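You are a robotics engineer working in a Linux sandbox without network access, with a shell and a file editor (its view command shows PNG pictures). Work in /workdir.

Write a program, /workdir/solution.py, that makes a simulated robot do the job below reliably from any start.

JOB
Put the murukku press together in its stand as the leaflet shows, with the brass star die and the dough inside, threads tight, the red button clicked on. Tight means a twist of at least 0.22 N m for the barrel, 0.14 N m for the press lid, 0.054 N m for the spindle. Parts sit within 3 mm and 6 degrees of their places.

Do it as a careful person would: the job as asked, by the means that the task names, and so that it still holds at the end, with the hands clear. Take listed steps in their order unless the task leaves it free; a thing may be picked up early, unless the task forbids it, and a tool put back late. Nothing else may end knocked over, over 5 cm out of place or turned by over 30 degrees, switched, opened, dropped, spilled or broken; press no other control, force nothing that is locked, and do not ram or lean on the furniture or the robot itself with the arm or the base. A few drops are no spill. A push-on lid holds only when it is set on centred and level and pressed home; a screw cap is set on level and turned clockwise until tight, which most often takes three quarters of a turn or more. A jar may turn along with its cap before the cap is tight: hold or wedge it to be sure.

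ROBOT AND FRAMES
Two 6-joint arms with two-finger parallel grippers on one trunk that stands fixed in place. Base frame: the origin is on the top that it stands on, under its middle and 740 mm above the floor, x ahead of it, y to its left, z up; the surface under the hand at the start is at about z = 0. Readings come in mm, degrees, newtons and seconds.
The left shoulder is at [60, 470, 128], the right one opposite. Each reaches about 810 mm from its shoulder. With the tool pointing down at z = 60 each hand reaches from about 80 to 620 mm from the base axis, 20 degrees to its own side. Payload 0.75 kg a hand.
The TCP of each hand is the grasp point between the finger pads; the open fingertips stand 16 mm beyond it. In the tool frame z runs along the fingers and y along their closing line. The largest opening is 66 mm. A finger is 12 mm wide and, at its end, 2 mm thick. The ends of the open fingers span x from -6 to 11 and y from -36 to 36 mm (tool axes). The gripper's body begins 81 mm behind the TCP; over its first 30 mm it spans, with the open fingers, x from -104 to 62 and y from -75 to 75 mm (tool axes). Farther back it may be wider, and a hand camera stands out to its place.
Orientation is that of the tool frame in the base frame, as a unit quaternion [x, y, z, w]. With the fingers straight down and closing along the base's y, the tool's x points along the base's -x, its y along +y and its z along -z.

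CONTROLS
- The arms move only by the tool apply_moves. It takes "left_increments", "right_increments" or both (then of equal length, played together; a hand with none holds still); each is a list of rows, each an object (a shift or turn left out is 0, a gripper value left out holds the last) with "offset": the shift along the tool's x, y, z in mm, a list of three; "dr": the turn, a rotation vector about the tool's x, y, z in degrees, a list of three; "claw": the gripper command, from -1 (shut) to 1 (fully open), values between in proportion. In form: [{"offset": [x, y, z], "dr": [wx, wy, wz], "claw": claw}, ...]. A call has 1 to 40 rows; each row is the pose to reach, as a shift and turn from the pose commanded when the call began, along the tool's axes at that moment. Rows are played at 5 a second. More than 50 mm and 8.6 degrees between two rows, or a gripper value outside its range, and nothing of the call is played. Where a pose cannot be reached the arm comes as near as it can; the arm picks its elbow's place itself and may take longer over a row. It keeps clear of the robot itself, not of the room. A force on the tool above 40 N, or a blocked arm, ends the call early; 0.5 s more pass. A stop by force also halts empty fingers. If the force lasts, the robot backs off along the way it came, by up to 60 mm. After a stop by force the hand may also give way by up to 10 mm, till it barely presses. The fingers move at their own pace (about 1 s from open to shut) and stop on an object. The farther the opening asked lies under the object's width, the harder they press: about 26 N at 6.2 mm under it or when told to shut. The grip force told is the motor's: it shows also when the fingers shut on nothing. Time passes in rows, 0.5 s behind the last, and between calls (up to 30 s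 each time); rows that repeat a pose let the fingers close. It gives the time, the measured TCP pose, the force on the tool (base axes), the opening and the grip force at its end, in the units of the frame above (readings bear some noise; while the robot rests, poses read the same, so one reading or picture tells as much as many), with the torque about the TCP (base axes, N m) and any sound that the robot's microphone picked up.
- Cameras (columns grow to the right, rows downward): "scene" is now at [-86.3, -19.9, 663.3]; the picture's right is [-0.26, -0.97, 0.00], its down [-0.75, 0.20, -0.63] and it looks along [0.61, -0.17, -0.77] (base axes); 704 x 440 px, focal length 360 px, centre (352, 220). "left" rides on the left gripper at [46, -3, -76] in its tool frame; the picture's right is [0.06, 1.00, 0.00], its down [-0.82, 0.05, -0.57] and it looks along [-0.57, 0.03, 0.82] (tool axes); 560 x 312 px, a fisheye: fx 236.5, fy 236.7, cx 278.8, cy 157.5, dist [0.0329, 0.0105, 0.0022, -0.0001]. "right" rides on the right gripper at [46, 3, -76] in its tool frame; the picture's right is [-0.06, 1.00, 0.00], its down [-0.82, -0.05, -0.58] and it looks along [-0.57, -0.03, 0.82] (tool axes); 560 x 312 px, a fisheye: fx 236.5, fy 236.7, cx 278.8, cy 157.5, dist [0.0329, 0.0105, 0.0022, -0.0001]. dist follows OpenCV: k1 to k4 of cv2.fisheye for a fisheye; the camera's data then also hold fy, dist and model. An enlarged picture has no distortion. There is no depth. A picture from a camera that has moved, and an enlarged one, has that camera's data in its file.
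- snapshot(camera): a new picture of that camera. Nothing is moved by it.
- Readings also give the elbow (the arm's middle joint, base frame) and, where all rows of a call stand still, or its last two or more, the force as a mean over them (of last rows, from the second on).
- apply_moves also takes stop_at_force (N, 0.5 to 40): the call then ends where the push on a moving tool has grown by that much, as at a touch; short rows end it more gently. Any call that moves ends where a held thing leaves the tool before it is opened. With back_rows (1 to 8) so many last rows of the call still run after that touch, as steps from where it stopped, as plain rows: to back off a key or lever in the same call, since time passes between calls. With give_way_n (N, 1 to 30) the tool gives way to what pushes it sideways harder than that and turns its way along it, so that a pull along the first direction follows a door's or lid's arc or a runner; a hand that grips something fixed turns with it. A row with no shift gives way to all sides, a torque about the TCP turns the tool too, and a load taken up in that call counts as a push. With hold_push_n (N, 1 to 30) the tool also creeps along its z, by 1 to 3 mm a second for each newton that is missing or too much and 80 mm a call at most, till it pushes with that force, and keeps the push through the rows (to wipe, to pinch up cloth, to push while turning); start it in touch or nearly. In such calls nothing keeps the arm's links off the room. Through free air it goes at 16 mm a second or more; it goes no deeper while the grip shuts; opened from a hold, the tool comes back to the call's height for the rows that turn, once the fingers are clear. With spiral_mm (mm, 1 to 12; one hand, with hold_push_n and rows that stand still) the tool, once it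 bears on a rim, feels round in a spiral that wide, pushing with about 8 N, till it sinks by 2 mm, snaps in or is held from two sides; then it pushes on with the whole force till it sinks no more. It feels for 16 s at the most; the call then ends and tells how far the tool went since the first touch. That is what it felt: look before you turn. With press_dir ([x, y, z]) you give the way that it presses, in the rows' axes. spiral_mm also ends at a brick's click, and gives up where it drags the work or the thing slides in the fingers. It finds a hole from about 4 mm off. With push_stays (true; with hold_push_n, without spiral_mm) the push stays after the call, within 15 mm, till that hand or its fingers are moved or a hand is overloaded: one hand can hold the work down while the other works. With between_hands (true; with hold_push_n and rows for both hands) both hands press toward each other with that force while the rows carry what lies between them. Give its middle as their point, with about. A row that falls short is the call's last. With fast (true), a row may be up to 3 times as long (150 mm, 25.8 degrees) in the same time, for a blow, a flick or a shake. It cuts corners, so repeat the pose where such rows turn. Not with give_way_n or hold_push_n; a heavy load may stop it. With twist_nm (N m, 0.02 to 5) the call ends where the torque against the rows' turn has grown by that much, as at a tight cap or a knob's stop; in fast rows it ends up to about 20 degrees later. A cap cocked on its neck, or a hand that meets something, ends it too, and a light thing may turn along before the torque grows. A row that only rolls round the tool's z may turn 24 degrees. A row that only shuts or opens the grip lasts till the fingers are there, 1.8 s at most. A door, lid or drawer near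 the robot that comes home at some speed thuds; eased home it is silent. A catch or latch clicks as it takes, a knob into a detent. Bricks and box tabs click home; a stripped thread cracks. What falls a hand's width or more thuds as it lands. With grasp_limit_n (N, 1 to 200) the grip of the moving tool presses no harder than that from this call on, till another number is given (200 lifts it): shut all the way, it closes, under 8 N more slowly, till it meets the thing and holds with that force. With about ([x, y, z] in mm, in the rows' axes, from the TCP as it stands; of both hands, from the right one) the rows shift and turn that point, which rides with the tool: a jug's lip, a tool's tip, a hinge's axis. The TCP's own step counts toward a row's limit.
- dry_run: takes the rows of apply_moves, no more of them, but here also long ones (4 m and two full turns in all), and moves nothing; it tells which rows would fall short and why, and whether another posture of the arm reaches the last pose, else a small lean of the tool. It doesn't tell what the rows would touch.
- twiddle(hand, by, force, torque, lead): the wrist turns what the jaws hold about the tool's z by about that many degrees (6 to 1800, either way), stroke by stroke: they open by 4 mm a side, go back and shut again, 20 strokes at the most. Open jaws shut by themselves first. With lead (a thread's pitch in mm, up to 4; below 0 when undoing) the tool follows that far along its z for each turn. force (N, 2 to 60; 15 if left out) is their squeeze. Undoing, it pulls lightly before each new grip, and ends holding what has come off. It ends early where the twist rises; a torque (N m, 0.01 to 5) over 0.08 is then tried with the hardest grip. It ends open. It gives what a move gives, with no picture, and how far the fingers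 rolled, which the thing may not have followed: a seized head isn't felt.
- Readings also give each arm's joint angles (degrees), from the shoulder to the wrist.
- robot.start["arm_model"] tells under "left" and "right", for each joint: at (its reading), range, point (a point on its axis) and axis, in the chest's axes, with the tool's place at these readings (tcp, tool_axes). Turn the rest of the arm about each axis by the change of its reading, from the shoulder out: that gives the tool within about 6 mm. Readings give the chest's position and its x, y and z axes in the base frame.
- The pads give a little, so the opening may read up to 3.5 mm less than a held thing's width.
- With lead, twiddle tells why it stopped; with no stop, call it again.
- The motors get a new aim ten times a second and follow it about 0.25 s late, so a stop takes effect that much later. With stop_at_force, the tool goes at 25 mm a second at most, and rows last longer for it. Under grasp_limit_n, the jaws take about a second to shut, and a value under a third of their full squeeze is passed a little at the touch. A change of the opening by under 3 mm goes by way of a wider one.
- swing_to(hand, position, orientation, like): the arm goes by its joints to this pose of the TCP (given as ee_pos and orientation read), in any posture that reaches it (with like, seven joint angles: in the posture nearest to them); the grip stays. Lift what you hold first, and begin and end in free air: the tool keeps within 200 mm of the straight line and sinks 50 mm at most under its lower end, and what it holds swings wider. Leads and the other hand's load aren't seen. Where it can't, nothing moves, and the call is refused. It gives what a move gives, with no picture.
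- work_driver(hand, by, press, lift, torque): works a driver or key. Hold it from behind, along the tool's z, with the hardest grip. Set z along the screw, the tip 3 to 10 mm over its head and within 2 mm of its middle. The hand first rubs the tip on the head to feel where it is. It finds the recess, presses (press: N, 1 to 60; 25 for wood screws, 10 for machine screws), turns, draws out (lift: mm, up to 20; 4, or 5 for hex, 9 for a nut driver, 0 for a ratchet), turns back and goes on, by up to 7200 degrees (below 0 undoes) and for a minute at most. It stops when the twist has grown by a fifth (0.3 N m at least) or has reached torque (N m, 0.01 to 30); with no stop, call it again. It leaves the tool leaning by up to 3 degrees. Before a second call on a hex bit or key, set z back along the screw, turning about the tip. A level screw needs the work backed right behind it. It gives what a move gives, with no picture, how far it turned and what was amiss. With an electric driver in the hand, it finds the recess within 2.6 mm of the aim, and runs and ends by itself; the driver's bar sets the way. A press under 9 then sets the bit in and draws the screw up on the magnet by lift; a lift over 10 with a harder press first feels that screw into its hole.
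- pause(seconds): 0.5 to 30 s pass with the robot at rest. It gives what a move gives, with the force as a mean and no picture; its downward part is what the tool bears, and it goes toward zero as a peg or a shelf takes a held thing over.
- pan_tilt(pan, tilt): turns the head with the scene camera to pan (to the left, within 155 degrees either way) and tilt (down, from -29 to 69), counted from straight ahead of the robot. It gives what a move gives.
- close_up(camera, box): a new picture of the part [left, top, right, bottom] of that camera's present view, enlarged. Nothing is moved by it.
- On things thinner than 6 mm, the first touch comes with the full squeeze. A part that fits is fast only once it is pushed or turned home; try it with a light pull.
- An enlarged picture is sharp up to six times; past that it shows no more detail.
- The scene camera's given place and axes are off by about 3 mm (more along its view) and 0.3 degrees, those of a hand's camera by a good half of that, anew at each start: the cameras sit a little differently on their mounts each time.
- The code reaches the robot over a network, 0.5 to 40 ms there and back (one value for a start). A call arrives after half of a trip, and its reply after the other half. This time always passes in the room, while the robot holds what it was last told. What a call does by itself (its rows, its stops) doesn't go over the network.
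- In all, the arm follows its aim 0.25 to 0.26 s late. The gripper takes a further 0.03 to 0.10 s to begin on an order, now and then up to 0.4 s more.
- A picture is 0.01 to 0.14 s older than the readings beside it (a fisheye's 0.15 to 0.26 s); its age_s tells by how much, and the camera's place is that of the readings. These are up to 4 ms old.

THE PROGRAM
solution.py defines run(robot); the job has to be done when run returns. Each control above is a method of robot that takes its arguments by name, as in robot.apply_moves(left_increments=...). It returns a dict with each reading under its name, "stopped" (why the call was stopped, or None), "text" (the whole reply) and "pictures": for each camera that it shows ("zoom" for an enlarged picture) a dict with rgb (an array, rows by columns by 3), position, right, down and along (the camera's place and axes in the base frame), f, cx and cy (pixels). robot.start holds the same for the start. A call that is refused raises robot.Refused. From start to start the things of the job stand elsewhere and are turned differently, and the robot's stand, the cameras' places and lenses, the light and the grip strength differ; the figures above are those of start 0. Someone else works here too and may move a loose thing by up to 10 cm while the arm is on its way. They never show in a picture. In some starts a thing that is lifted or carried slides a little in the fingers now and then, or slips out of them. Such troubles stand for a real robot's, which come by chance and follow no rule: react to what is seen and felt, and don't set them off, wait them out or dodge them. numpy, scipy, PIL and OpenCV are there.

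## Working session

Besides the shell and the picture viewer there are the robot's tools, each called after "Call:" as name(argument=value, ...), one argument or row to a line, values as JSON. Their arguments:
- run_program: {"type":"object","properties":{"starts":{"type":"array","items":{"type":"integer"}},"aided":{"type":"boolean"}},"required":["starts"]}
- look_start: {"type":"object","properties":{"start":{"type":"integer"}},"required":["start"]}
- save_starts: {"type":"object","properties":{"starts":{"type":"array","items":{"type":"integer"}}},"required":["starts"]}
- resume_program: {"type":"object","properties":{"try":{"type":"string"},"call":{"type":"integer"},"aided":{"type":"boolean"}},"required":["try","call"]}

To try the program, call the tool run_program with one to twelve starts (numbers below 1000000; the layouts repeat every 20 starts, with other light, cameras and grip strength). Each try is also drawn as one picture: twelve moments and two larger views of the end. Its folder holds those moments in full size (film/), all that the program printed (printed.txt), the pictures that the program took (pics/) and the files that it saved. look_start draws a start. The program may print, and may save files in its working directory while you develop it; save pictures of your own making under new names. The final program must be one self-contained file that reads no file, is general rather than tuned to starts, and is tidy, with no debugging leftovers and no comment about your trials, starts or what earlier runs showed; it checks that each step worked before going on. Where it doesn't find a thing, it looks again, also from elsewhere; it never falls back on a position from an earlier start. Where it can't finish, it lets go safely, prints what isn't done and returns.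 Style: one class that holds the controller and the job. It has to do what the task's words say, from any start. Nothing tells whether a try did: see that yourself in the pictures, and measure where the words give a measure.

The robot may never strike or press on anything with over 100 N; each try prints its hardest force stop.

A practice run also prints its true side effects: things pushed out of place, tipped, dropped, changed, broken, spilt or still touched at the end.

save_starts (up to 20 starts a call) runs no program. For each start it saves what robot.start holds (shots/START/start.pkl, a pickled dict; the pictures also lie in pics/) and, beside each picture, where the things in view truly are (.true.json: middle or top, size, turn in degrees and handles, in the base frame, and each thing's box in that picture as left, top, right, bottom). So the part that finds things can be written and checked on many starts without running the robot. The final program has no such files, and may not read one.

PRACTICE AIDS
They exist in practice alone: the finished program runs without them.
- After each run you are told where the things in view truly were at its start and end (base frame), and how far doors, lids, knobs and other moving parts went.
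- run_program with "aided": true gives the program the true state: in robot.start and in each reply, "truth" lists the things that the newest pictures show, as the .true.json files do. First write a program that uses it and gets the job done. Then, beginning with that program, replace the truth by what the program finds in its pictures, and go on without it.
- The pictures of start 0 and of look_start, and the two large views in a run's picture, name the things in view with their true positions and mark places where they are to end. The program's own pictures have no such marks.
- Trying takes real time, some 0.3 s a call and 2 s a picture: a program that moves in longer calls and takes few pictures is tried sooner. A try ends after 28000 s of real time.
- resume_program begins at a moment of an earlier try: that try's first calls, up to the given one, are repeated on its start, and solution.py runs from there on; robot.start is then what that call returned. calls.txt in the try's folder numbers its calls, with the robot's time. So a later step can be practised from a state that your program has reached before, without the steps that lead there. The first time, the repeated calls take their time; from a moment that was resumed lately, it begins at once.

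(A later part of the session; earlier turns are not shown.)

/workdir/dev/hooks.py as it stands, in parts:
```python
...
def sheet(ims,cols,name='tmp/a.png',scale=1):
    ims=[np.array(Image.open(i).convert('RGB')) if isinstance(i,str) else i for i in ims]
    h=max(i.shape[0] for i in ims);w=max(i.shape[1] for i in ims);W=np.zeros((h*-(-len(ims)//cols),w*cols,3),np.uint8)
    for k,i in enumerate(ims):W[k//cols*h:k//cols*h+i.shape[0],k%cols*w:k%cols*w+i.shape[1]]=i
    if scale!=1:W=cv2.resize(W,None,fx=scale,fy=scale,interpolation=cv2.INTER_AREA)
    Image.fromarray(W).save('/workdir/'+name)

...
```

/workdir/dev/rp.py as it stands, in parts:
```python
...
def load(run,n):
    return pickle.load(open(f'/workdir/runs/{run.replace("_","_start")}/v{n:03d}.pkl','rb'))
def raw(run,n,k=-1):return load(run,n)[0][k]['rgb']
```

```bash
cd /workdir; cat runs/022_start14/log.txt | cut -c1-300 | sed -n '/PLAN lid/,$p' | head -80
```

```text
c225 t369 v58 PLAN lid direct 3.30 right [53. 38. 43.  1. 89. -5.] pitch 10
c240 t394 v64 took F[-0.4, 0.2, -5.9] Mz0.11 w19.7 [478.3 -247.6 42.6] tilt 0.7,0.6 yaw -5  lid:T[480.0, -248.0] z[41.0, 70.0] y21 t1
c254 t413 v68 fed F[2.2, 1.7, 8.7] Mz0.04 w19.7 [393.4 -18.0 135.2] tilt 0.3,-0.1 yaw 9  lid:T[395.0, -20.0] z[137.0, 165.0] y34 t0
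c259 t418 v69 CHECK lid (array([ 0.9,  0.9, -1.8]), np.float64(0.6367978284281902)) T[395.0, -20.0] z[137.0, 165.0] y34 t0
c262 t424 v70 TROUBLE Trouble('the lid is not where it was') ['fit:1541', 'screw:1468', 'look:1030']
the lid is not where it was
c262 t424 v70 recover [(None, 65.8), (None, 66.2)]
c274 t439 v71 survey cpu 134 stand [392.9 -18.6 12.0] tilt -0.0,0.0 yaw 29 T[395.0, -20.0] z[12.0, 40.0] y-90 t0 | lid NONE | spindle [ 414. -270.   12.] | crank [203. -66.  12.] | button [ 472. -353.   12.]
c283 t461 v74 TROUBLE Trouble('the lid is not where it was') ['fit:1541', 'screw:1470', 'look:1030']
the lid is not where it was
c283 t461 v74 recover [(None, 65.8), (None, 66.2)]
c295 t476 v75 survey cpu 144 stand [392.9 -18.6 12.0] tilt -0.0,0.0 yaw 29 T[395.0, -20.0] z[12.0, 40.0] y-90 t0 | lid NONE | spindle [ 414. -270.   12.] | crank [203. -66.  12.] | button [ 472. -353.   12.]
c314 t520 v80   stroke 287 False F[4.1, 5.2, 2.2] Mz0.1 w54.9 [392.7 -16.0 133.9] tilt -0.1,0.2 yaw -82  lid:T[395.0, -20.0] z[135.0, 163.0] y109 t0
c319 t540 v81   stroke 575 False F[-0.5, -0.3, -0.2] Mz0.15 w55.1 [391.8 -15.6 132.5] tilt 0.1,0.6 yaw -81  lid:T[395.0, -20.0] z[134.0, 162.0] y-179 t0
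c329 t560 v83   stroke 860 False F[10.0, 11.8, 7.5] Mz0.14 w55.7 [392.1 -16.2 132.4] tilt -0.1,0.0 yaw -81  lid:T[395.0, -20.0] z[132.0, 160.0] y-104 t0
c350 t594 v84   stroke 1084 True F[-10.8, -13.9, -1.9] Mz0.46 w54.7 [388.4 -17.7 131.5] tilt 0.3,0.3 yaw -16  lid:T[395.0, -19.0] z[131.0, 159.0] y33 t0
c355 t598 v85 CHECK lid (array([ 2.2,  1.9, -5.4]), np.float64(1.3442158120265835)) T[395.0, -20.0] z[131.0, 159.0] y33 t0
c355 t598 v85 PLAN spindle direct 1.72 right [54. 29. 48. -2. 83.  5.] pitch 20
c370 t622 v91 took F[-1.3, 0.1, -5.6] Mz-0.06 w20.6 [410.1 -271.1 43.4] tilt 0.8,-0.2 yaw -27  spindle:T[412.0, -272.0] z[42.0, 137.0] y-90 t1
c387 t642 v94   bear 2 F[-5.3, -5.8, -1.6] Mz-0.05 w20.6 [393.2 -17.7 158.6] tilt -0.0,-0.2 yaw 21 
c388 t642 v95 fed F[-5.3, -5.8, -1.6] Mz-0.05 w20.6 [393.5 -17.4 158.9] tilt -0.2,-0.3 yaw 21  spindle:T[395.0, -20.0] z[159.0, 253.0] y-40 t0
c390 t646 v95   bear 2 F[-0.1, -1.5, 4.5] Mz0.07 w20.6 [393.5 -17.7 158.8] tilt -0.3,-0.0 yaw 9 
c393 t650 v96   bear 2 F[-5.5, -10.0, -2.1] Mz0.13 w20.6 [393.1 -18.7 158.6] tilt 0.1,0.4 yaw -2 
c396 t654 v97   bear 2 F[-7.3, -11.4, -2.4] Mz0.09 w20.6 [393.9 -17.8 158.5] tilt -0.1,0.0 yaw -13 
c399 t658 v98   bear 2 F[7.4, 9.5, 12.7] Mz-0.08 w20.6 [394.4 -17.9 158.6] tilt -0.4,-0.2 yaw -24 
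c402 t661 v100   bear -3 F[-5.5, -7.9, -14.6] Mz-0.06 w20.6 [393.3 -18.8 159.9] tilt -0.1,-0.0 yaw -25 
c404 t664 v101   bear 0 F[-8.0, -11.6, -17.4] Mz-0.01 w20.6 [392.5 -18.5 159.9] tilt -0.1,-0.1 yaw -25 
c405 t665 v101   bear 0 F[-8.9, -14.3, -17.1] Mz0.09 w20.6 [390.8 -19.6 160.4] tilt 0.1,0.1 yaw -25 
c412 t670 v103 CHECK spindle (array([2.3, 3.8, 0.5]), np.float64(0.9134027151574711)) T[395.0, -20.0] z[158.0, 252.0] y-85 t0
c412 t670 v103 TROUBLE Trouble('the spindle does not sit right') ['fit:1539', 'check:1532']
the spindle does not sit right
c412 t670 v103 recover [(None, 65.8), (None, 35.5)]
c414 t674 v103 PLAN spindle direct 1.73 right [54. 29. 48. -2. 83.  5.] pitch 20
c431 t690 v110 took F[-9.0, -12.9, -16.1] Mz0.0 w21.0 [392.9 -18.9 177.6] tilt 0.9,0.9 yaw -25  spindle:T[395.0, -20.0] z[177.0, 272.0] y-84 t0
c450 t708 v113   bear 2 F[1.1, 1.3, 19.5] Mz0.04 w21.0 [395.3 -15.1 168.2] tilt -0.8,-1.3 yaw -9 
c466 t721 v116 fed F[-3.0, -3.5, -1.6] Mz-0.03 w21.0 [395.1 -17.5 168.6] tilt -0.9,-1.1 yaw -8 stops so far: 1, the hardest at 40 N stopped in row 3 (right hand): the force on the tool passed its limit  spindle:T[395.0, -20.0] z[168.0, 263.0] y-69 t1
c466 t721 v116 TROUBLE Trouble('the right arm was stopped in row 3 (right hand): the force on the tool passed its limit at 40 N (the readings are from after the stop); the commanded pose is now the measured one') ['fit:1539', 'put_in:1391', 'feed:1333', 'move:715', 'play:741']
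the right arm was stopped in row 3 (right hand): the force on the tool passed its limit at 40 N (the readings are from after the stop); the commanded pose is now the measured one
c466 t721 v116 recover [(None, 65.8), ('spindle', 21.0)]
the right arm was stopped in row 30 (right hand): the force on the tool passed its limit at 41 N (the readings are from after the stop); the commanded pose is now the measured one
c468 t729 v116 recover [(None, 65.8), ('spindle', 17.7)]
c473 t736 v117 fed F[3.5, 2.3, 5.3] Mz0.0 w8.9 [427.7 -238.9 87.6] tilt -8.0,-7.6 yaw -48 stops so far: 3, the hardest at 46 N stopped in row 11 (right hand): the force on the tool passed its limit spindle:T[428.0, -245.0] z[142.0, 237.0] y-130 t4
the right arm was stopped in row 11 (right hand): the force on the tool passed its limit at 46 N (the readings are from after the stop); the commanded pose is now the measured one
Not done: spindle, crank, button
c473 t736 v117 END cpu 197
```

```bash
cd /workdir; cat dev/sh.py; python3 dev/sh.py 022_8 3 0.8 103 106 107 108 109 110; grep -E '^(41[5-9]|42[0-7]) ' -A22 runs/022_start8/replies.txt | grep -E '^4|right_ee|right_wrist|stopped|heard|right_grip' | cut -c1-200; grep -E '^v(10[0-9]|11[0-2]) ' -A1 runs/022_start8/looks.txt | cut -c1-250
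```

```text
import sys,glob; sys.path.insert(0,'/workdir/dev')
from hooks import *
d=glob.glob(f'/workdir/runs/{sys.argv[1]}*')[0] if '_' not in sys.argv[1] else '/workdir/runs/'+sys.argv[1].replace('_','_start')
cols=int(sys.argv[2]);sc=float(sys.argv[3]);fs=[]
for a in sys.argv[4:]:
    fs+=sorted(glob.glob(f'{d}/v{int(a):03d}?.jpg'))[-1:] if a.isdigit() else sorted(glob.glob(f'{d}/{a}'))
sheet(fs,cols,scale=sc)
415 apply_moves {'right_increments': 6} time: 648.9
right_ee_pos: [397.4, 28.9, 235.5]
right_wrist_force: [2.2, 3.0, 2.7]
right_gripper_width: 20.6
right_grip_force: 33.2
416 apply_moves {'right_increments': 3} time: 650.1
right_ee_pos: [397.2, 29.2, 235.0]
right_wrist_force: [2.5, 5.4, 9.9]
right_gripper_width: 20.6
right_grip_force: 33.0
419 apply_moves {'right_increments': 3} time: 652.7
right_ee_pos: [396.7, 29.0, 243.9]
right_wrist_force: [-0.8, -1.3, -8.2]
right_gripper_width: 20.6
right_grip_force: 32.9
421 apply_moves {'right_increments': 3} time: 655.1
right_ee_pos: [400.4, 32.4, 244.7]
right_wrist_force: [12.5, 21.3, -2.9]
right_gripper_width: 20.6
right_grip_force: 33.3
422 apply_moves {'right_increments': 37} time: 656.7
right_ee_pos: [397.5, 30.4, 234.8]
right_wrist_force: [-7.7, -13.4, -4.7]
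right_gripper_width: 20.6
right_grip_force: 33.2
stopped in row 2 (right hand): the force on the tool passed its limit at 40 N (the readings are from after the stop); the commanded pose is now the measured one
423 apply_moves {'right_increments': 3} time: 657.8
right_ee_pos: [400.0, 33.2, 235.8]
right_wrist_force: [10.9, 20.7, -2.2]
right_gripper_width: 20.6
right_grip_force: 32.9
424 apply_moves {'right_increments': 38} time: 659.2
right_ee_pos: [396.6, 28.0, 234.7]
right_wrist_force: [-6.7, -15.8, -8.4]
right_gripper_width: 20.6
right_grip_force: 32.6
stopped in row 3 (right hand): the force on the tool passed its limit at 40 N (the readings are from after the stop); the commanded pose is now the measured one
425 apply_moves {'right_increments': 3} time: 660.3
right_ee_pos: [394.9, 29.8, 247.8]
right_wrist_force: [-4.1, -8.7, -10.7]
right_gripper_width: 20.6
right_grip_force: 33.0
426 apply_moves {'right_increments': 37} time: 663.0
right_ee_pos: [416.9, -7.2, 245.8]
right_wrist_force: [-9.2, -16.1, -8.0]
right_gripper_width: 20.6
right_grip_force: 32.7
stopped in row 8 (right hand): the force on the tool passed its limit at 40 N (the readings are from after the stop); the commanded pose is now the measured one
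427 apply_moves {'right_increments': 3} time: 664.1
right_ee_pos: [414.3, 0.3, 258.3]
right_wrist_force: [-4.9, -6.8, -9.6]
right_gripper_width: 20.6
right_grip_force: 32.9
428 apply_moves {'right_increments': 37} time: 672.3
v100 c389 r lid dH [-1.4  0.7  0.5] 0.2d lid:0.96/203 spindle:0.96/535 rest 0.93 held [391.7 35.2 181.0] tilt 0.9,-0.2 yaw 66 T[388.0, 34.0] z[180.0, 274.0] y-49 t1
v101 c396 r lid dH [-0.8  0.7 -0.5] 0.2d lid:0.96/227 spindle:0.98/376 rest 0.82 held [397.4 31.0 161.5] tilt 0.2,0.2 yaw 53 T[393.0, 30.0] z[161.0, 255.0] y-63 t1
    miss 1.7 -0.5
v102 c402 r lid dH [-0.1  0.2 -0. ] 0.0d lid:0.97/226 spindle:0.98/378 rest 0.82 held [399.8 31.6 161.1] tilt -0.8,-0.4 yaw 53 T[395.0, 30.0] z[160.0, 255.0] y-64 t1
    miss 1.4 -1.0
v103 c405 r lid dH [-0.2  0.4  0.3] 0.3d lid:0.95/231 spindle:0.99/379 rest 0.83 held [399.8 31.3 159.6] tilt 0.0,0.0 yaw 53 T[395.0, 30.0] z[159.0, 253.0] y-64 t0
    miss 1.1 0.6
v104 c408 r lid dH [-0.5 -0.5 -0.2] 0.2d lid:0.97/236 spindle:0.98/380 rest 0.88 held [399.9 31.1 159.3] tilt -0.4,-0.2 yaw 43 T[395.0, 30.0] z[159.0, 253.0] y-75 t0
v105 c411 r lid dH [-0.5  0.6 -0.5] 0.1d lid:0.97/240 spindle:0.97/379 rest 0.69 held [400.1 31.1 159.1] tilt -0.3,-0.1 yaw 33 T[395.0, 30.0] z[159.0, 253.0] y-86 t0
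v106 c414 r lid dH [-1.   0.2 -0.5] 0.1d lid:0.97/243 spindle:0.98/377 rest 0.97 held [400.2 30.9 158.9] tilt -0.3,0.1 yaw 22 T[395.0, 31.0] z[159.0, 253.0] y-97 t0
v107 c417 r lid dH [-1.6  0.3 -0.8] 0.2d lid:0.98/233 spindle:0.98/377 rest 0.63 held [400.1 30.7 159.1] tilt -0.3,0.1 yaw 12 T[395.0, 30.0] z[158.0, 253.0] y-107 t0
v108 c418 r lid dH [-0.  0. -0.] 0.1d lid:0.97/234 spindle:0.98/377 rest 0.66 held [400.1 30.7 159.1] tilt -0.3,0.1 yaw 12 T[395.0, 30.0] z[158.0, 253.0] y-107 t0
    miss 1.0 0.1
v109 c420 r lid dH [-0.3 -0.2 -0. ] 0.2d lid:0.35/214 spindle:0.98/377 rest 0.71 held [400.0 30.6 168.1] tilt -0.6,-0.3 yaw 13 T[394.0, 29.0] z[166.0, 261.0] y-106 t0
    miss 0.9 9.0
v110 c430 r holder dH [-0.4  0.4  0.8] 0.4d holder:1.00/32 spindle:0.88/547 rest 0.64 held [421.2 -192.6 74.5] tilt 1.8,-20.0 yaw 40 T[413.0, -210.0] z[70.0, 167.0] y-78 t20
v111 c433 r holder dH [ 0.2  0.3 -1.8] 0.3d holder:0.93/165 spindle:0.95/376 rest 0.75 held [418.1 -220.1 38.0] tilt 1.6,0.2 yaw 31 T[410.0, -220.0] z[39.0, 135.0] y-89 t5
    miss 2.1 -2.0
v112 c440 r holder dH [-0.4 -0.3 -1.3] 0.2d holder:0.97/152 spindle:0.97/383 rest 0.95 held [417.0 -219.4 39.2] tilt 1.8,0.2 yaw 31 T[411.0, -219.0] z[41.0, 136.0] y-89 t4
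    miss 3.2 -0.8
```

View /workdir/tmp/a.png

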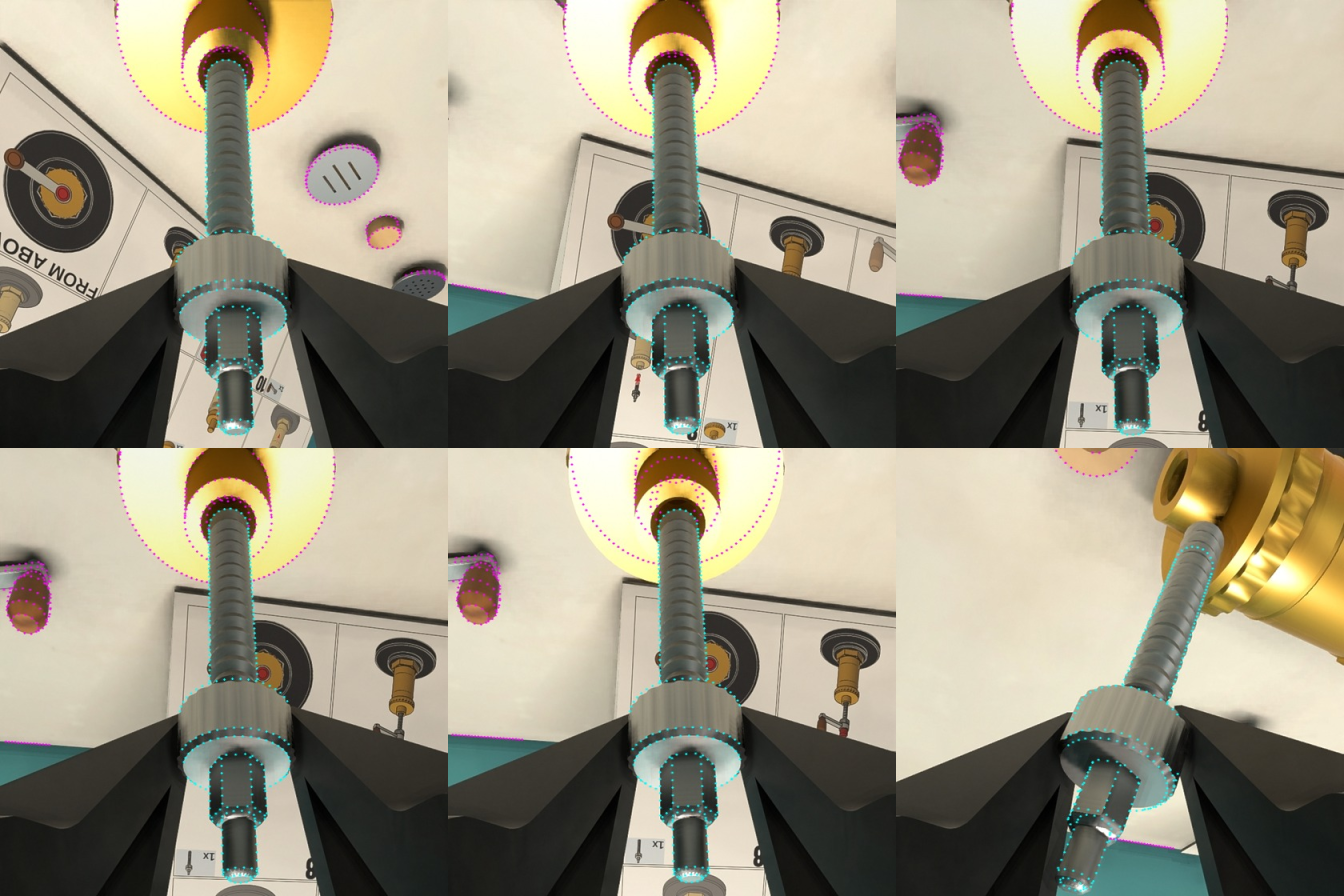

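```bash
cd /workdir; python3 dev/sh.py 022_14 3 0.8 v102a.jpg v102b.jpg v103b.jpg v070a.jpg v070b.jpg v074a.jpg v073a.jpg v073b.jpg v085b.jpg; grep -E '^v(6[89]|7[0-9]|8[0-5]|10[0-4]) ' runs/022_start14/looks.txt | cut -c1-250
```

```text
v68 c254 r barrel dH [ 0.4  0.1 -0.9] 0.4d barrel:0.90/124 lid:0.94/602 rest 0.77 held [393.4 -18.0 135.2] tilt 0.3,-0.1 yaw 9 T[395.0, -20.0] z[137.0, 165.0] y34 t0
v69 c259 r lid dH [ 0.2  1.2 -0.3] 0.3d lid:0.84/997 rest 0.85 [393.6 -17.8 135.2] tilt 0.6,0.1 yaw 9 T[395.0, -20.0] z[137.0, 165.0] y34 t0
v70 c262 r lid dH [0. 0. 0.] 0.0d lid:0.40/1016 rest 0.61  T[395.0, -20.0] z[137.0, 165.0] y34 t0
v72 c278 r lid dH [-1.3 -1.3 -3. ] 0.8d lid:0.81/1012 rest 0.67 [392.8 -19.5 132.7] tilt 1.0,1.2 yaw 29 T[395.0, -20.0] z[137.0, 165.0] y34 t0
v73 c281 r lid dH [-0.5  0.3  3.7] 0.4d lid:0.68/1015 rest 0.68 [392.9 -18.6 137.0] tilt -0.0,0.0 yaw 29 T[395.0, -20.0] z[137.0, 165.0] y34 t0
v74 c283 r lid dH [0. 0. 0.] 0.0d lid:0.39/789 rest 0.66  T[395.0, -20.0] z[137.0, 165.0] y34 t0
v76 c299 r lid dH [-1.  -0.9 -3.4] 0.9d lid:0.82/1012 rest 0.66 [392.7 -19.4 132.7] tilt 0.9,1.2 yaw 29 T[395.0, -20.0] z[137.0, 165.0] y34 t0
v77 c302 r lid dH [-1.2 -0.2  2. ] 0.8d lid:0.63/1018 rest 0.70 [392.9 -18.6 137.0] tilt -0.0,0.0 yaw 29 T[395.0, -20.0] z[137.0, 165.0] y34 t0
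v78 c304 r lid dH [0.8 1.7 4.7] 1.3d lid:0.97/790 rest 0.85 [392.9 -18.6 137.0] tilt -0.0,0.0 yaw 29 T[395.0, -20.0] z[137.0, 165.0] y34 t0
v79 c307 r lid dH [ 0.6  0.  -2. ] 2.3d lid:0.98/790 rest 0.64 [392.9 -18.6 137.0] tilt -0.0,0.0 yaw 29 T[395.0, -20.0] z[137.0, 165.0] y34 t0
v80 c312 r lid dH [1.  1.3 0.3] 1.3d lid:0.98/786 rest 0.76 [392.9 -18.6 137.0] tilt -0.0,0.0 yaw 29 T[395.0, -20.0] z[137.0, 165.0] y34 t0
v81 c317 r lid dH [ 0.1  0.5 -1.4] 0.6d lid:0.99/785 rest 0.70 [392.9 -18.6 135.4] tilt -0.0,0.0 yaw 29 T[395.0, -20.0] z[135.0, 163.0] y109 t0
v82 c322 r lid dH [0.5 0.7 0.2] 1.0d lid:0.98/787 rest 0.64 [392.9 -18.6 133.8] tilt -0.0,0.0 yaw 29 T[395.0, -20.0] z[134.0, 162.0] y-179 t0
v83 c327 r lid dH [ 0.4 -0.9  0.1] 0.8d lid:0.99/786 rest 0.81 [392.9 -18.6 133.8] tilt -0.0,0.0 yaw 29 T[395.0, -20.0] z[134.0, 162.0] y-179 t0
v84 c332 r lid dH [0.5 0.7 0. ] 0.6d lid:0.99/787 rest 0.69 [392.9 -18.6 132.2] tilt -0.0,0.0 yaw 29 T[395.0, -20.0] z[132.0, 160.0] y-104 t0
v85 c355 r lid dH [ 1.1  1.  -7.4] 3.2d lid:0.84/995 rest 0.59 [394.8 -16.9 125.6] tilt 1.2,0.6 yaw 29 T[395.0, -20.0] z[131.0, 159.0] y33 t0
v100 c401 r lid dH [0.1 0.  0. ] 0.0d lid:0.93/357 spindle:0.98/354 rest 0.79 held [393.9 -18.1 158.5] tilt -0.2,-0.0 yaw -25 T[395.0, -20.0] z[158.0, 252.0] y-85 t0
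v101 c403 r lid dH [ 0.2  0.4 -0.8] 0.1d lid:0.93/358 spindle:0.98/350 rest 0.77 held [393.8 -18.2 159.1] tilt -0.3,-0.2 yaw -25 T[394.0, -20.0] z[160.0, 254.0] y-85 t0
v102 c409 r spindle dH [-1.   0.2 -6.8] 0.9d spindle:0.86/662 rest 0.82 [393.6 -19.0 151.1] tilt 0.1,0.5 yaw -25 T[395.0, -20.0] z[158.0, 252.0] y-85 t0
v103 c412 r spindle dH [0.4 1.7 7.6] 1.6d spindle:0.90/688 rest 0.72 [395.6 -14.0 159.5] tilt -0.4,-0.8 yaw -25 T[395.0, -20.0] z[158.0, 252.0] y-85 t0
v104 c417 r spindle dH [-1.3  0.1  0.6] 0.6d spindle:0.96/664 rest 0.92 [394.3 -16.9 158.4] tilt -0.4,-0.6 yaw -25 T[395.0, -20.0] z[158.0, 252.0] y-85 t0
```

View /workdir/tmp/a.png

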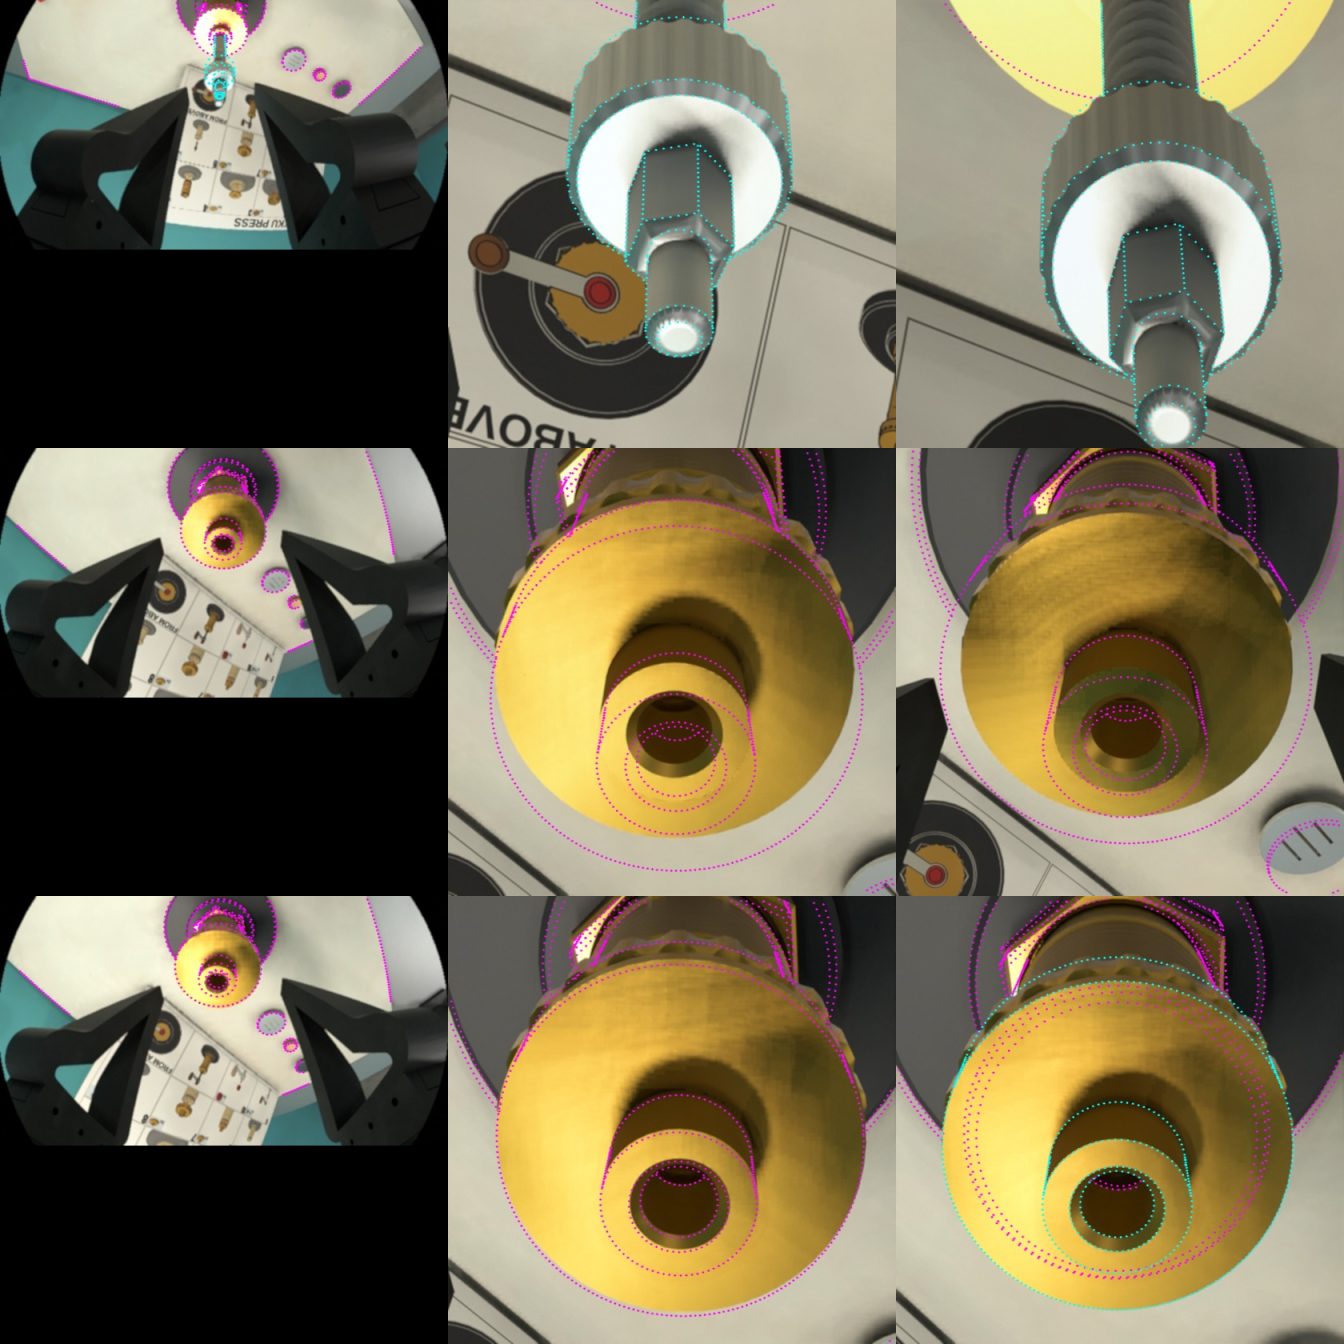

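```bash
cd /workdir; cat runs/022_start11/log.txt | cut -c1-260 | sed -n '/PLAN barrel/,$p' | head -30; grep -E 'barrel' runs/022_start11/looks.txt | cut -c1-230 | head -30; cat dev/rp.py
```

```text
c78 t105 v22 PLAN barrel direct 6.29 left [ 41.   9. 109.  55.  27. -72.] pitch 50
c87 t122 v25 took F[0.0, -0.3, -7.6] Mz0.03 w46.8 [90.9 238.0 58.9] tilt 57.3,-2.1 yaw 85  barrel:T[138.0, 238.0] z[28.0, 87.0] y87 t91
c117 t157 v34 fed F[-4.2, 2.8, 1.4] Mz0.03 w46.8 [396.5 77.2 52.6] tilt 0.0,0.1 yaw 20  barrel:T[395.0, 79.0] z[52.0, 148.0] y7 t180
c125 t166 v36 CHECK barrel (array([ 0.3, -0.2, -8. ]), np.float64(2.0846017704132747)) T[395.0, 79.0] z[46.0, 141.0] y7 t180
c125 t166 v36 TROUBLE Trouble('the barrel does not sit right') ['fit:1539', 'check:1532']
the barrel does not sit right
c125 t166 v36 recover [(None, 61.9), (None, 66.0)]
c127 t171 v36 PLAN barrel direct 1.90 left [49. 26. 69.  0. 75. -1.] pitch 10
c136 t188 v39 took F[0.4, -1.4, -6.9] Mz0.08 w47.7 [391.9 79.8 72.3] tilt 2.2,-2.2 yaw 20  barrel:T[393.0, 80.0] z[73.0, 168.0] y8 t180
c149 t202 v43 fed F[0.8, 0.7, 0.3] Mz-0.05 w47.7 [396.6 77.8 47.9] tilt -0.6,0.4 yaw 10  barrel:T[394.0, 80.0] z[48.0, 143.0] y-2 t179
c156 t209 v45 CHECK barrel (array([-0.9,  0.9, -8. ]), np.float64(2.4945620305071765)) T[395.0, 80.0] z[46.0, 141.0] y-3 t180
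c156 t209 v45 TROUBLE Trouble('the barrel does not sit right') ['fit:1539', 'check:1532']
the barrel does not sit right
c156 t209 v45 recover [(None, 62.9), (None, 66.0)]
c158 t214 v45 PLAN barrel direct 1.89 left [49. 26. 69.  0. 75. -1.] pitch 10
c167 t228 v48 took F[-0.4, -1.2, -5.9] Mz0.1 w47.7 [390.9 82.8 72.1] tilt 2.9,-2.5 yaw 10  barrel:T[393.0, 81.0] z[73.0, 169.0] y-2 t179
c186 t247 v54 fed F[0.4, -1.6, -0.5] Mz0.11 w47.7 [395.4 77.8 51.6] tilt 0.2,-0.0 yaw 10  barrel:T[393.0, 80.0] z[51.0, 147.0] y-2 t179
c193 t255 v56 CHECK barrel (array([-1.6,  1.1, -8.4]), np.float64(1.7622280492369937)) T[394.0, 80.0] z[46.0, 141.0] y-2 t180
c193 t255 v56 TROUBLE Trouble('the barrel does not sit right') ['fit:1539', 'check:1532']
the barrel does not sit right
c193 t255 v56 recover [(None, 62.6), (None, 66.0)]
c195 t260 v56 PLAN barrel direct 1.89 left [49. 26. 69.  0. 75. -1.] pitch 10
c212 t283 v63 took F[0.9, -1.2, -6.4] Mz0.04 w47.6 [389.8 83.8 72.9] tilt 2.7,-2.4 yaw 10  barrel:T[392.0, 82.0] z[73.0, 170.0] y-2 t178
c234 t309 v70 fed F[-3.7, 4.1, 2.7] Mz0.12 w47.6 [396.9 77.1 53.1] tilt 0.2,-0.0 yaw 10  barrel:T[395.0, 79.0] z[53.0, 148.0] y-4 t179
c242 t318 v72 CHECK barrel (array([-0.6,  1.2, -7.9]), np.float64(1.2986287041257853)) T[395.0, 80.0] z[46.0, 141.0] y-4 t180
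c242 t318 v72 TROUBLE Trouble('the barrel does not sit right') ['fit:1539', 'check:1532']
the barrel does not sit right
c242 t318 v72 recover [(None, 62.6), (None, 66.0)]
c244 t323 v72 PLAN barrel direct 1.89 left [49. 26. 69.  0. 75. -1.] pitch 10
c253 t340 v75 took F[1.6, -0.9, -7.0] Mz-0.14 w47.5 [392.6 82.4 72.2] tilt 1.8,-2.5 yaw 10  barrel:T[394.0, 81.0] z[73.0, 168.0] y-4 t180
v23 c81 l barrel dH [ 0.3 -0.5  0. ] 0.3d barrel:0.83/908 rest 0.99 [91.4 238.8 25.3] tilt 57.2,-2.3 yaw 85 T[138.0, 240.0] z[-5.0, 53.0] y88 t90
v24 c83 l barrel dH [ 0.4 -0.5  0.2] 0.1d barrel:0.91/782 rest 0.00 [91.0 238.7 24.9] tilt 57.3,-1.9 yaw 85 T[138.0, 240.0] z[-5.0, 53.0] y88 t90
v25 c85 l barrel dH [ 0.4 -0.7  0.3] 0.2d barrel:0.95/746 rest 0.00 [91.0 238.7 24.9] tilt 57.3,-1.9 yaw 85 T[138.0, 240.0] z[-5.0, 53.0] y88 t90
v26 c90 l cup dH [-2.2  0.8  2.4] 0.2d cup:0.00/0 barrel:0.94/789 rest 0.89 held [390.7 80.3 76.9] tilt 0.3,0.0 yaw 22 T[391.0, 80.0] z[74.0, 170.0] y9 t179
v27 c97 l cup dH [ 0.5 -0.5  0.1] 0.3d cup:0.00/28 barrel:0.96/571 rest 0.98 held [397.8 76.4 58.6] tilt -0.2,0.3 yaw 20 T[396.0, 78.0] z[56.0, 152.0] y7 t179
v28 c100 l cup dH [-0.6 -0.3 -1.2] 0.3d cup:0.68/28 barrel:0.96/571 rest 0.93 held [394.7 77.7 56.1] tilt 0.3,-0.3 yaw 20 T[394.0, 79.0] z[55.0, 151.0] y7 t180
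v29 c103 l cup dH [-0.1 -0.4  0.1] 0.0d cup:0.29/41 barrel:0.96/571 rest 0.96 held [396.2 74.5 54.2] tilt -0.1,0.7 yaw 20 T[395.0, 77.0] z[53.0, 149.0] y7 t179
v30 c107 l cup dH [0.  0.1 0.1] 0.1d cup:0.00/33 barrel:0.96/572 rest 0.96 held [396.1 77.0 58.8] tilt -0.0,0.4 yaw 20 T[394.0, 79.0] z[58.0, 153.0] y7 t179
v31 c110 l cup dH [-0.3  0.1 -0.2] 0.1d cup:0.58/19 barrel:0.96/567 rest 0.95 held [397.4 76.2 54.1] tilt -0.3,0.5 yaw 20 T[396.0, 78.0] z[53.0, 149.0] y7 t179
v32 c112 l cup dH [-1.   0.1 -2.6] 0.6d cup:1.00/25 barrel:0.96/571 rest 0.96 held [394.5 78.1 54.5] tilt 0.5,-0.0 yaw 20 T[395.0, 79.0] z[57.0, 152.0] y7 t180
v33 c114 l cup dH [ 1.1 -0.4  1.9] 0.5d cup:0.00/28 barrel:0.96/567 rest 0.96 held [397.8 77.5 60.0] tilt -0.5,-0.2 yaw 20 T[396.0, 79.0] z[60.0, 156.0] y7 t179
v34 c117 l cup dH [-0.1 -0.2  0.6] 0.1d cup:1.00/21 barrel:0.96/567 rest 0.94 held [396.5 77.2 52.6] tilt 0.0,0.1 yaw 20 T[395.0, 79.0] z[52.0, 148.0] y7 t180
v35 c122 l barrel dH [-0.4 -0.9 -0.8] 0.2d barrel:0.91/834 rest 0.86 [397.8 74.6 46.0] tilt -1.1,1.7 yaw 20 T[395.0, 79.0] z[46.0, 141.0] y7 t180
v36 c125 l barrel dH [-0.7  0.8 -1.7] 0.1d barrel:0.71/681 rest 0.81 [397.0 75.6 44.1] tilt -0.6,2.0 yaw 20 T[395.0, 79.0] z[46.0, 141.0] y7 t180
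v37 c130 l barrel dH [-0.4  0.6  1.2] 0.2d barrel:0.74/991 rest 0.84 [393.8 78.6 45.8] tilt 1.5,-1.5 yaw 20 T[395.0, 79.0] z[46.0, 141.0] y7 t180
v38 c132 l barrel dH [-0.6  0.3  2. ] 0.4d barrel:0.83/789 rest 0.84 [393.8 78.6 45.8] tilt 1.5,-1.5 yaw 20 T[395.0, 79.0] z[46.0, 141.0] y7 t180
v39 c134 l barrel dH [-0.6 -0.2  0.5] 0.4d barrel:0.84/692 rest 0.83 [393.8 78.6 45.8] tilt 1.5,-1.5 yaw 20 T[395.0, 79.0] z[46.0, 141.0] y7 t180
v40 c139 l cup dH [ 0.6  0.7 -0.5] 0.6d cup:0.92/508 barrel:0.80/798 rest 0.83 held [397.5 74.3 83.1] tilt -1.7,2.4 yaw 10 T[395.0, 78.0] z[81.0, 179.0] y-2 t177
v41 c143 l cup dH [ 0.9  0.  -0.6] 0.2d cup:0.92/422 barrel:0.82/553 rest 0.69 held [397.4 77.5 57.2] tilt 0.2,0.1 yaw 10 T[396.0, 79.0] z[57.0, 152.0] y-2 t180
v42 c146 l cup dH [ 0.3  0.1 -0.1] 0.2d cup:0.92/381 barrel:0.90/556 rest 0.69 held [396.6 77.8 56.7] tilt -0.3,0.5 yaw 10 T[394.0, 80.0] z[56.0, 152.0] y-3 t180
v43 c149 l cup dH [ 0.1 -0.2 -0.4] 0.2d cup:0.94/393 barrel:0.89/531 rest 0.69 held [396.6 77.8 47.9] tilt -0.6,0.4 yaw 10 T[394.0, 80.0] z[48.0, 143.0] y-2 t179
v44 c153 l barrel dH [ 0.2 -0.8 -2.1] 0.4d barrel:0.74/918 rest 0.84 [393.9 80.0 43.2] tilt 1.9,-1.9 yaw 10 T[395.0, 80.0] z[46.0, 141.0] y-3 t180
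v45 c156 l barrel dH [-0.9  1.3  0.7] 0.2d barrel:0.72/850 rest 0.87 [393.4 80.6 44.1] tilt 1.7,-1.8 yaw 10 T[395.0, 80.0] z[46.0, 141.0] y-3 t180
v46 c161 l barrel dH [ 1.3  0.8 -0.3] 0.4d barrel:0.76/959 rest 0.89 [393.4 80.9 44.5] tilt 2.2,-2.0 yaw 10 T[395.0, 80.0] z[46.0, 141.0] y-3 t180
v47 c163 l barrel dH [-0.4 -0.6 -0.1] 0.3d barrel:0.80/804 rest 0.83 [393.4 80.9 44.5] tilt 2.2,-2.0 yaw 10 T[395.0, 80.0] z[46.0, 141.0] y-3 t180
v48 c165 l barrel dH [0.1 0.1 0.7] 0.2d barrel:0.84/700 rest 0.81 [393.4 80.9 44.5] tilt 2.2,-2.0 yaw 10 T[395.0, 80.0] z[46.0, 141.0] y-3 t180
v49 c170 l cup dH [ 0.6 -0.2  1.8] 0.5d cup:0.71/551 barrel:0.80/838 rest 0.61 held [401.6 73.2 81.3] tilt -3.3,3.4 yaw 10 T[396.0, 80.0] z[77.0, 176.0] y-2 t176
v50 c173 l cup dH [ 0.5 -0.3 -1.6] 0.4d cup:0.91/380 barrel:0.82/609 rest 0.73 held [395.0 77.8 57.6] tilt 0.7,-0.5 yaw 10 T[394.0, 79.0] z[58.0, 153.0] y-3 t180
v51 c176 l cup dH [0.9 0.3 0.1] 0.2d cup:0.91/457 barrel:0.81/598 rest 0.75 held [398.2 76.0 53.6] tilt -0.1,0.2 yaw 10 T[396.0, 78.0] z[53.0, 149.0] y-3 t179
v52 c181 l cup dH [ 0.9 -0.1  1. ] 0.1d cup:0.93/370 barrel:0.86/594 rest 0.75 held [395.5 79.2 59.0] tilt 0.6,-0.7 yaw 10 T[393.0, 80.0] z[58.0, 153.0] y-2 t180
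"""replay stored looks"""
import sys,glob; sys.path.insert(0,'/workdir/dev')
from hooks import *
def load(run,n):
    return pickle.load(open(f'/workdir/runs/{run.replace("_","_start")}/v{n:03d}.pkl','rb'))
def raw(run,n,k=-1):return load(run,n)[0][k]['rgb']
```

```bash
cd /workdir; grep -E ' (l|r) barrel' runs/022_start4/looks.txt | cut -c1-150 | head -8; cat > /tmp/x.py <<'E'
import sys; sys.path.insert(0,'/workdir/dev')
from rp import *
a=[raw('022_11',23,0),raw('022_11',23),raw('022_11',24),raw('022_11',25),raw('022_11',27),raw('022_11',35)]
sheet(a,3)
E
python3 /tmp/x.py
```

```text
v29 c103 l barrel dH [-1.2  0.4 -0.9] 0.2d barrel:0.92/1018 rest 0.91 [262.0 388.5 12.6] tilt 0.6,-0.1 yaw 0 T[265.0, 388.0] z[12.0, 107.0] y-144 t0
v30 c105 l barrel dH [-0.2  0.4  2.7] 0.2d barrel:0.97/814 rest 0.00 [262.0 388.5 12.6] tilt 0.6,-0.1 yaw 0 T[265.0, 388.0] z[12.0, 107.0] y-144 t0
v31 c107 l barrel dH [ 0.  -0.5 -0.9] 0.4d barrel:0.99/722 rest 0.97 [262.0 388.5 12.6] tilt 0.6,-0.1 yaw 0 T[265.0, 388.0] z[12.0, 107.0] y-144 t0
v32 c109 l barrel dH [-0.8 -0.1 -1.2] 0.2d barrel:0.78/736 rest 0.97 [262.0 388.5 12.6] tilt 0.6,-0.1 yaw 0 T[265.0, 388.0] z[12.0, 107.0] y-144 t0
v33 c111 l barrel dH [ 1.1 -0.6  0.7] 0.4d barrel:0.99/704 rest 0.94 [262.0 388.5 12.6] tilt 0.6,-0.1 yaw 0 T[265.0, 388.0] z[12.0, 107.0] y-144 t0
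v38 c136 l barrel dH [-0.1  0.5 -0.7] 0.2d barrel:0.91/1012 rest 0.82 [392.7 81.2 49.9] tilt 0.2,-0.6 yaw -30 T[396.0, 80.0] z[52.0, 147.0] y-175 t0
v39 c139 l barrel dH [-0.   1.1  3.9] 0.3d barrel:0.80/1132 rest 0.78 [392.8 80.8 52.0] tilt 0.0,-0.0 yaw 30 T[396.0, 80.0] z[52.0, 147.0] y-175 t0
v40 c141 l barrel dH [-0.9  0.1  1.2] 0.3d barrel:0.98/856 rest 0.80 [392.8 80.8 52.0] tilt 0.0,-0.0 yaw 30 T[396.0, 80.0] z[52.0, 147.0] y-175 t0
```

View /workdir/tmp/a.png

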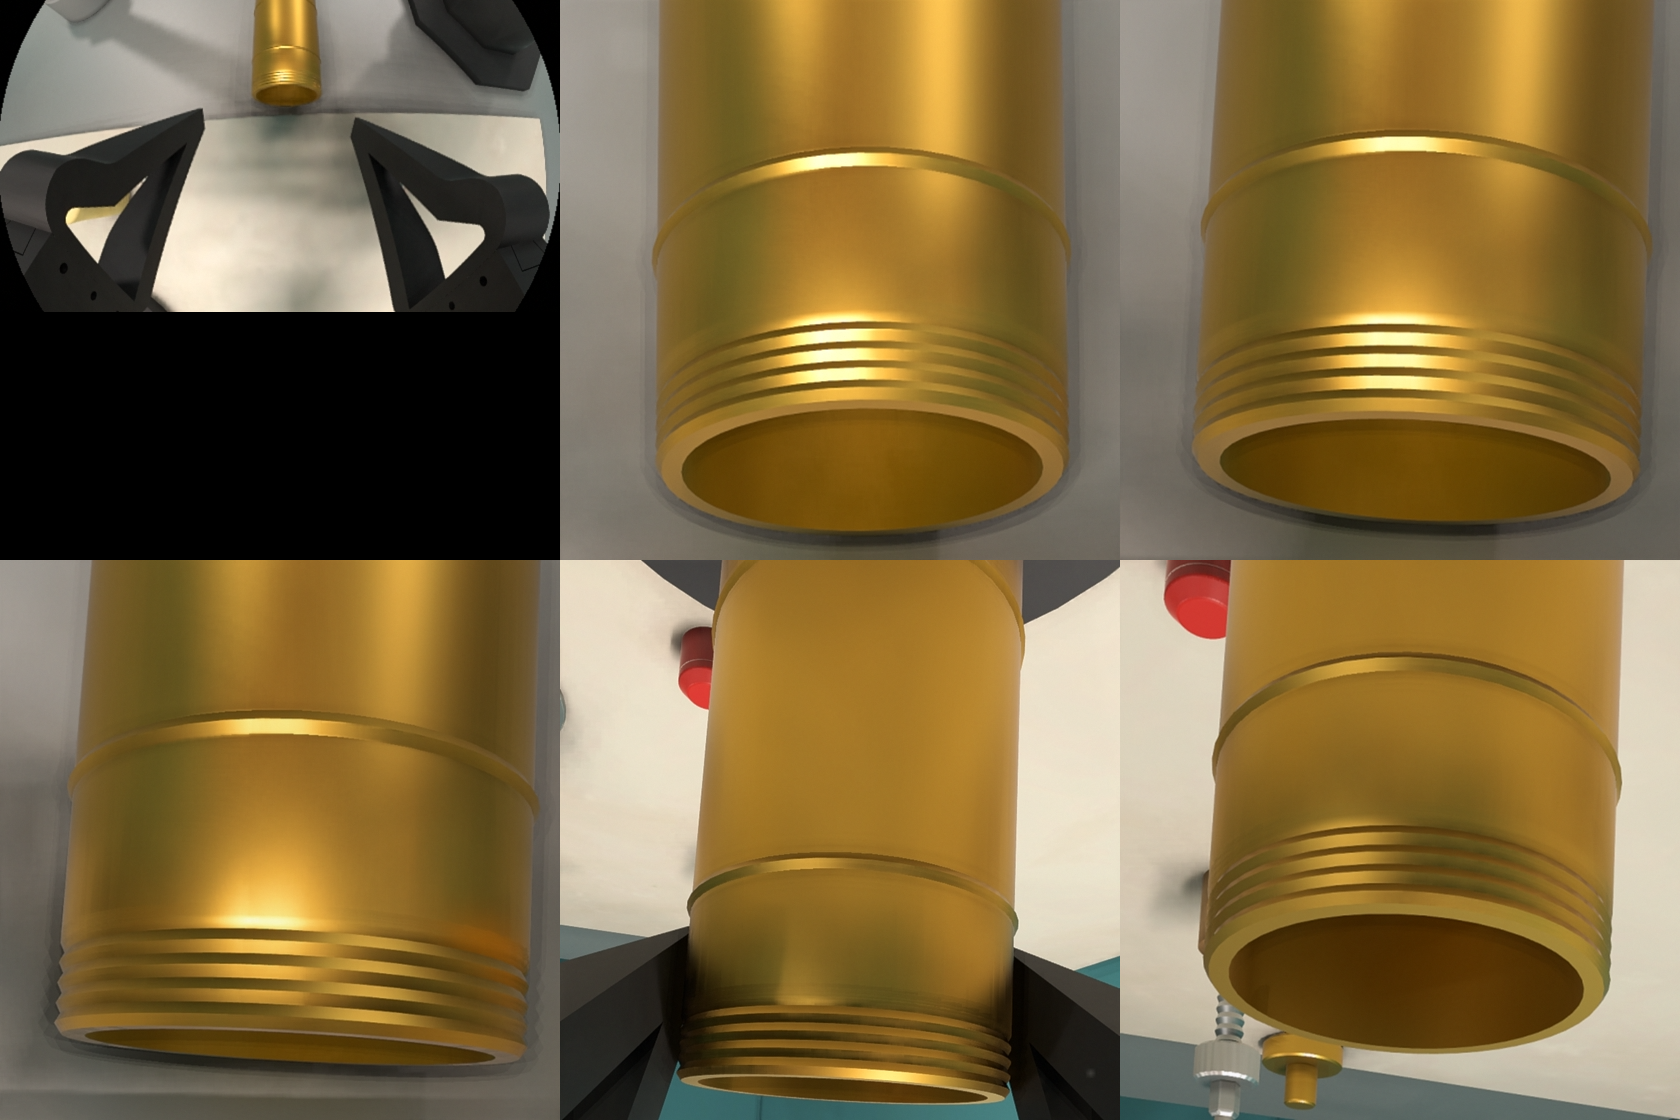

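```bash
cd /workdir; cat > /tmp/x.py <<'E'
import sys; sys.path.insert(0,'/workdir/dev')
from rp import *
a=[raw('022_4',29),raw('022_4',31),raw('022_4',34),raw('022_4',35),raw('022_11',26),raw('022_11',28)]
sheet(a,3)
p=pickle.load(open(glob.glob('/workdir/runs/022_start11/v*s.pkl')[0],'rb'))
Image.fromarray(p['rgb']).save('/workdir/tmp/b.png')
E
python3 /tmp/x.py; ls runs/022_start11/v*s.pkl
```

```text
runs/022_start11/v001s.pkl
```

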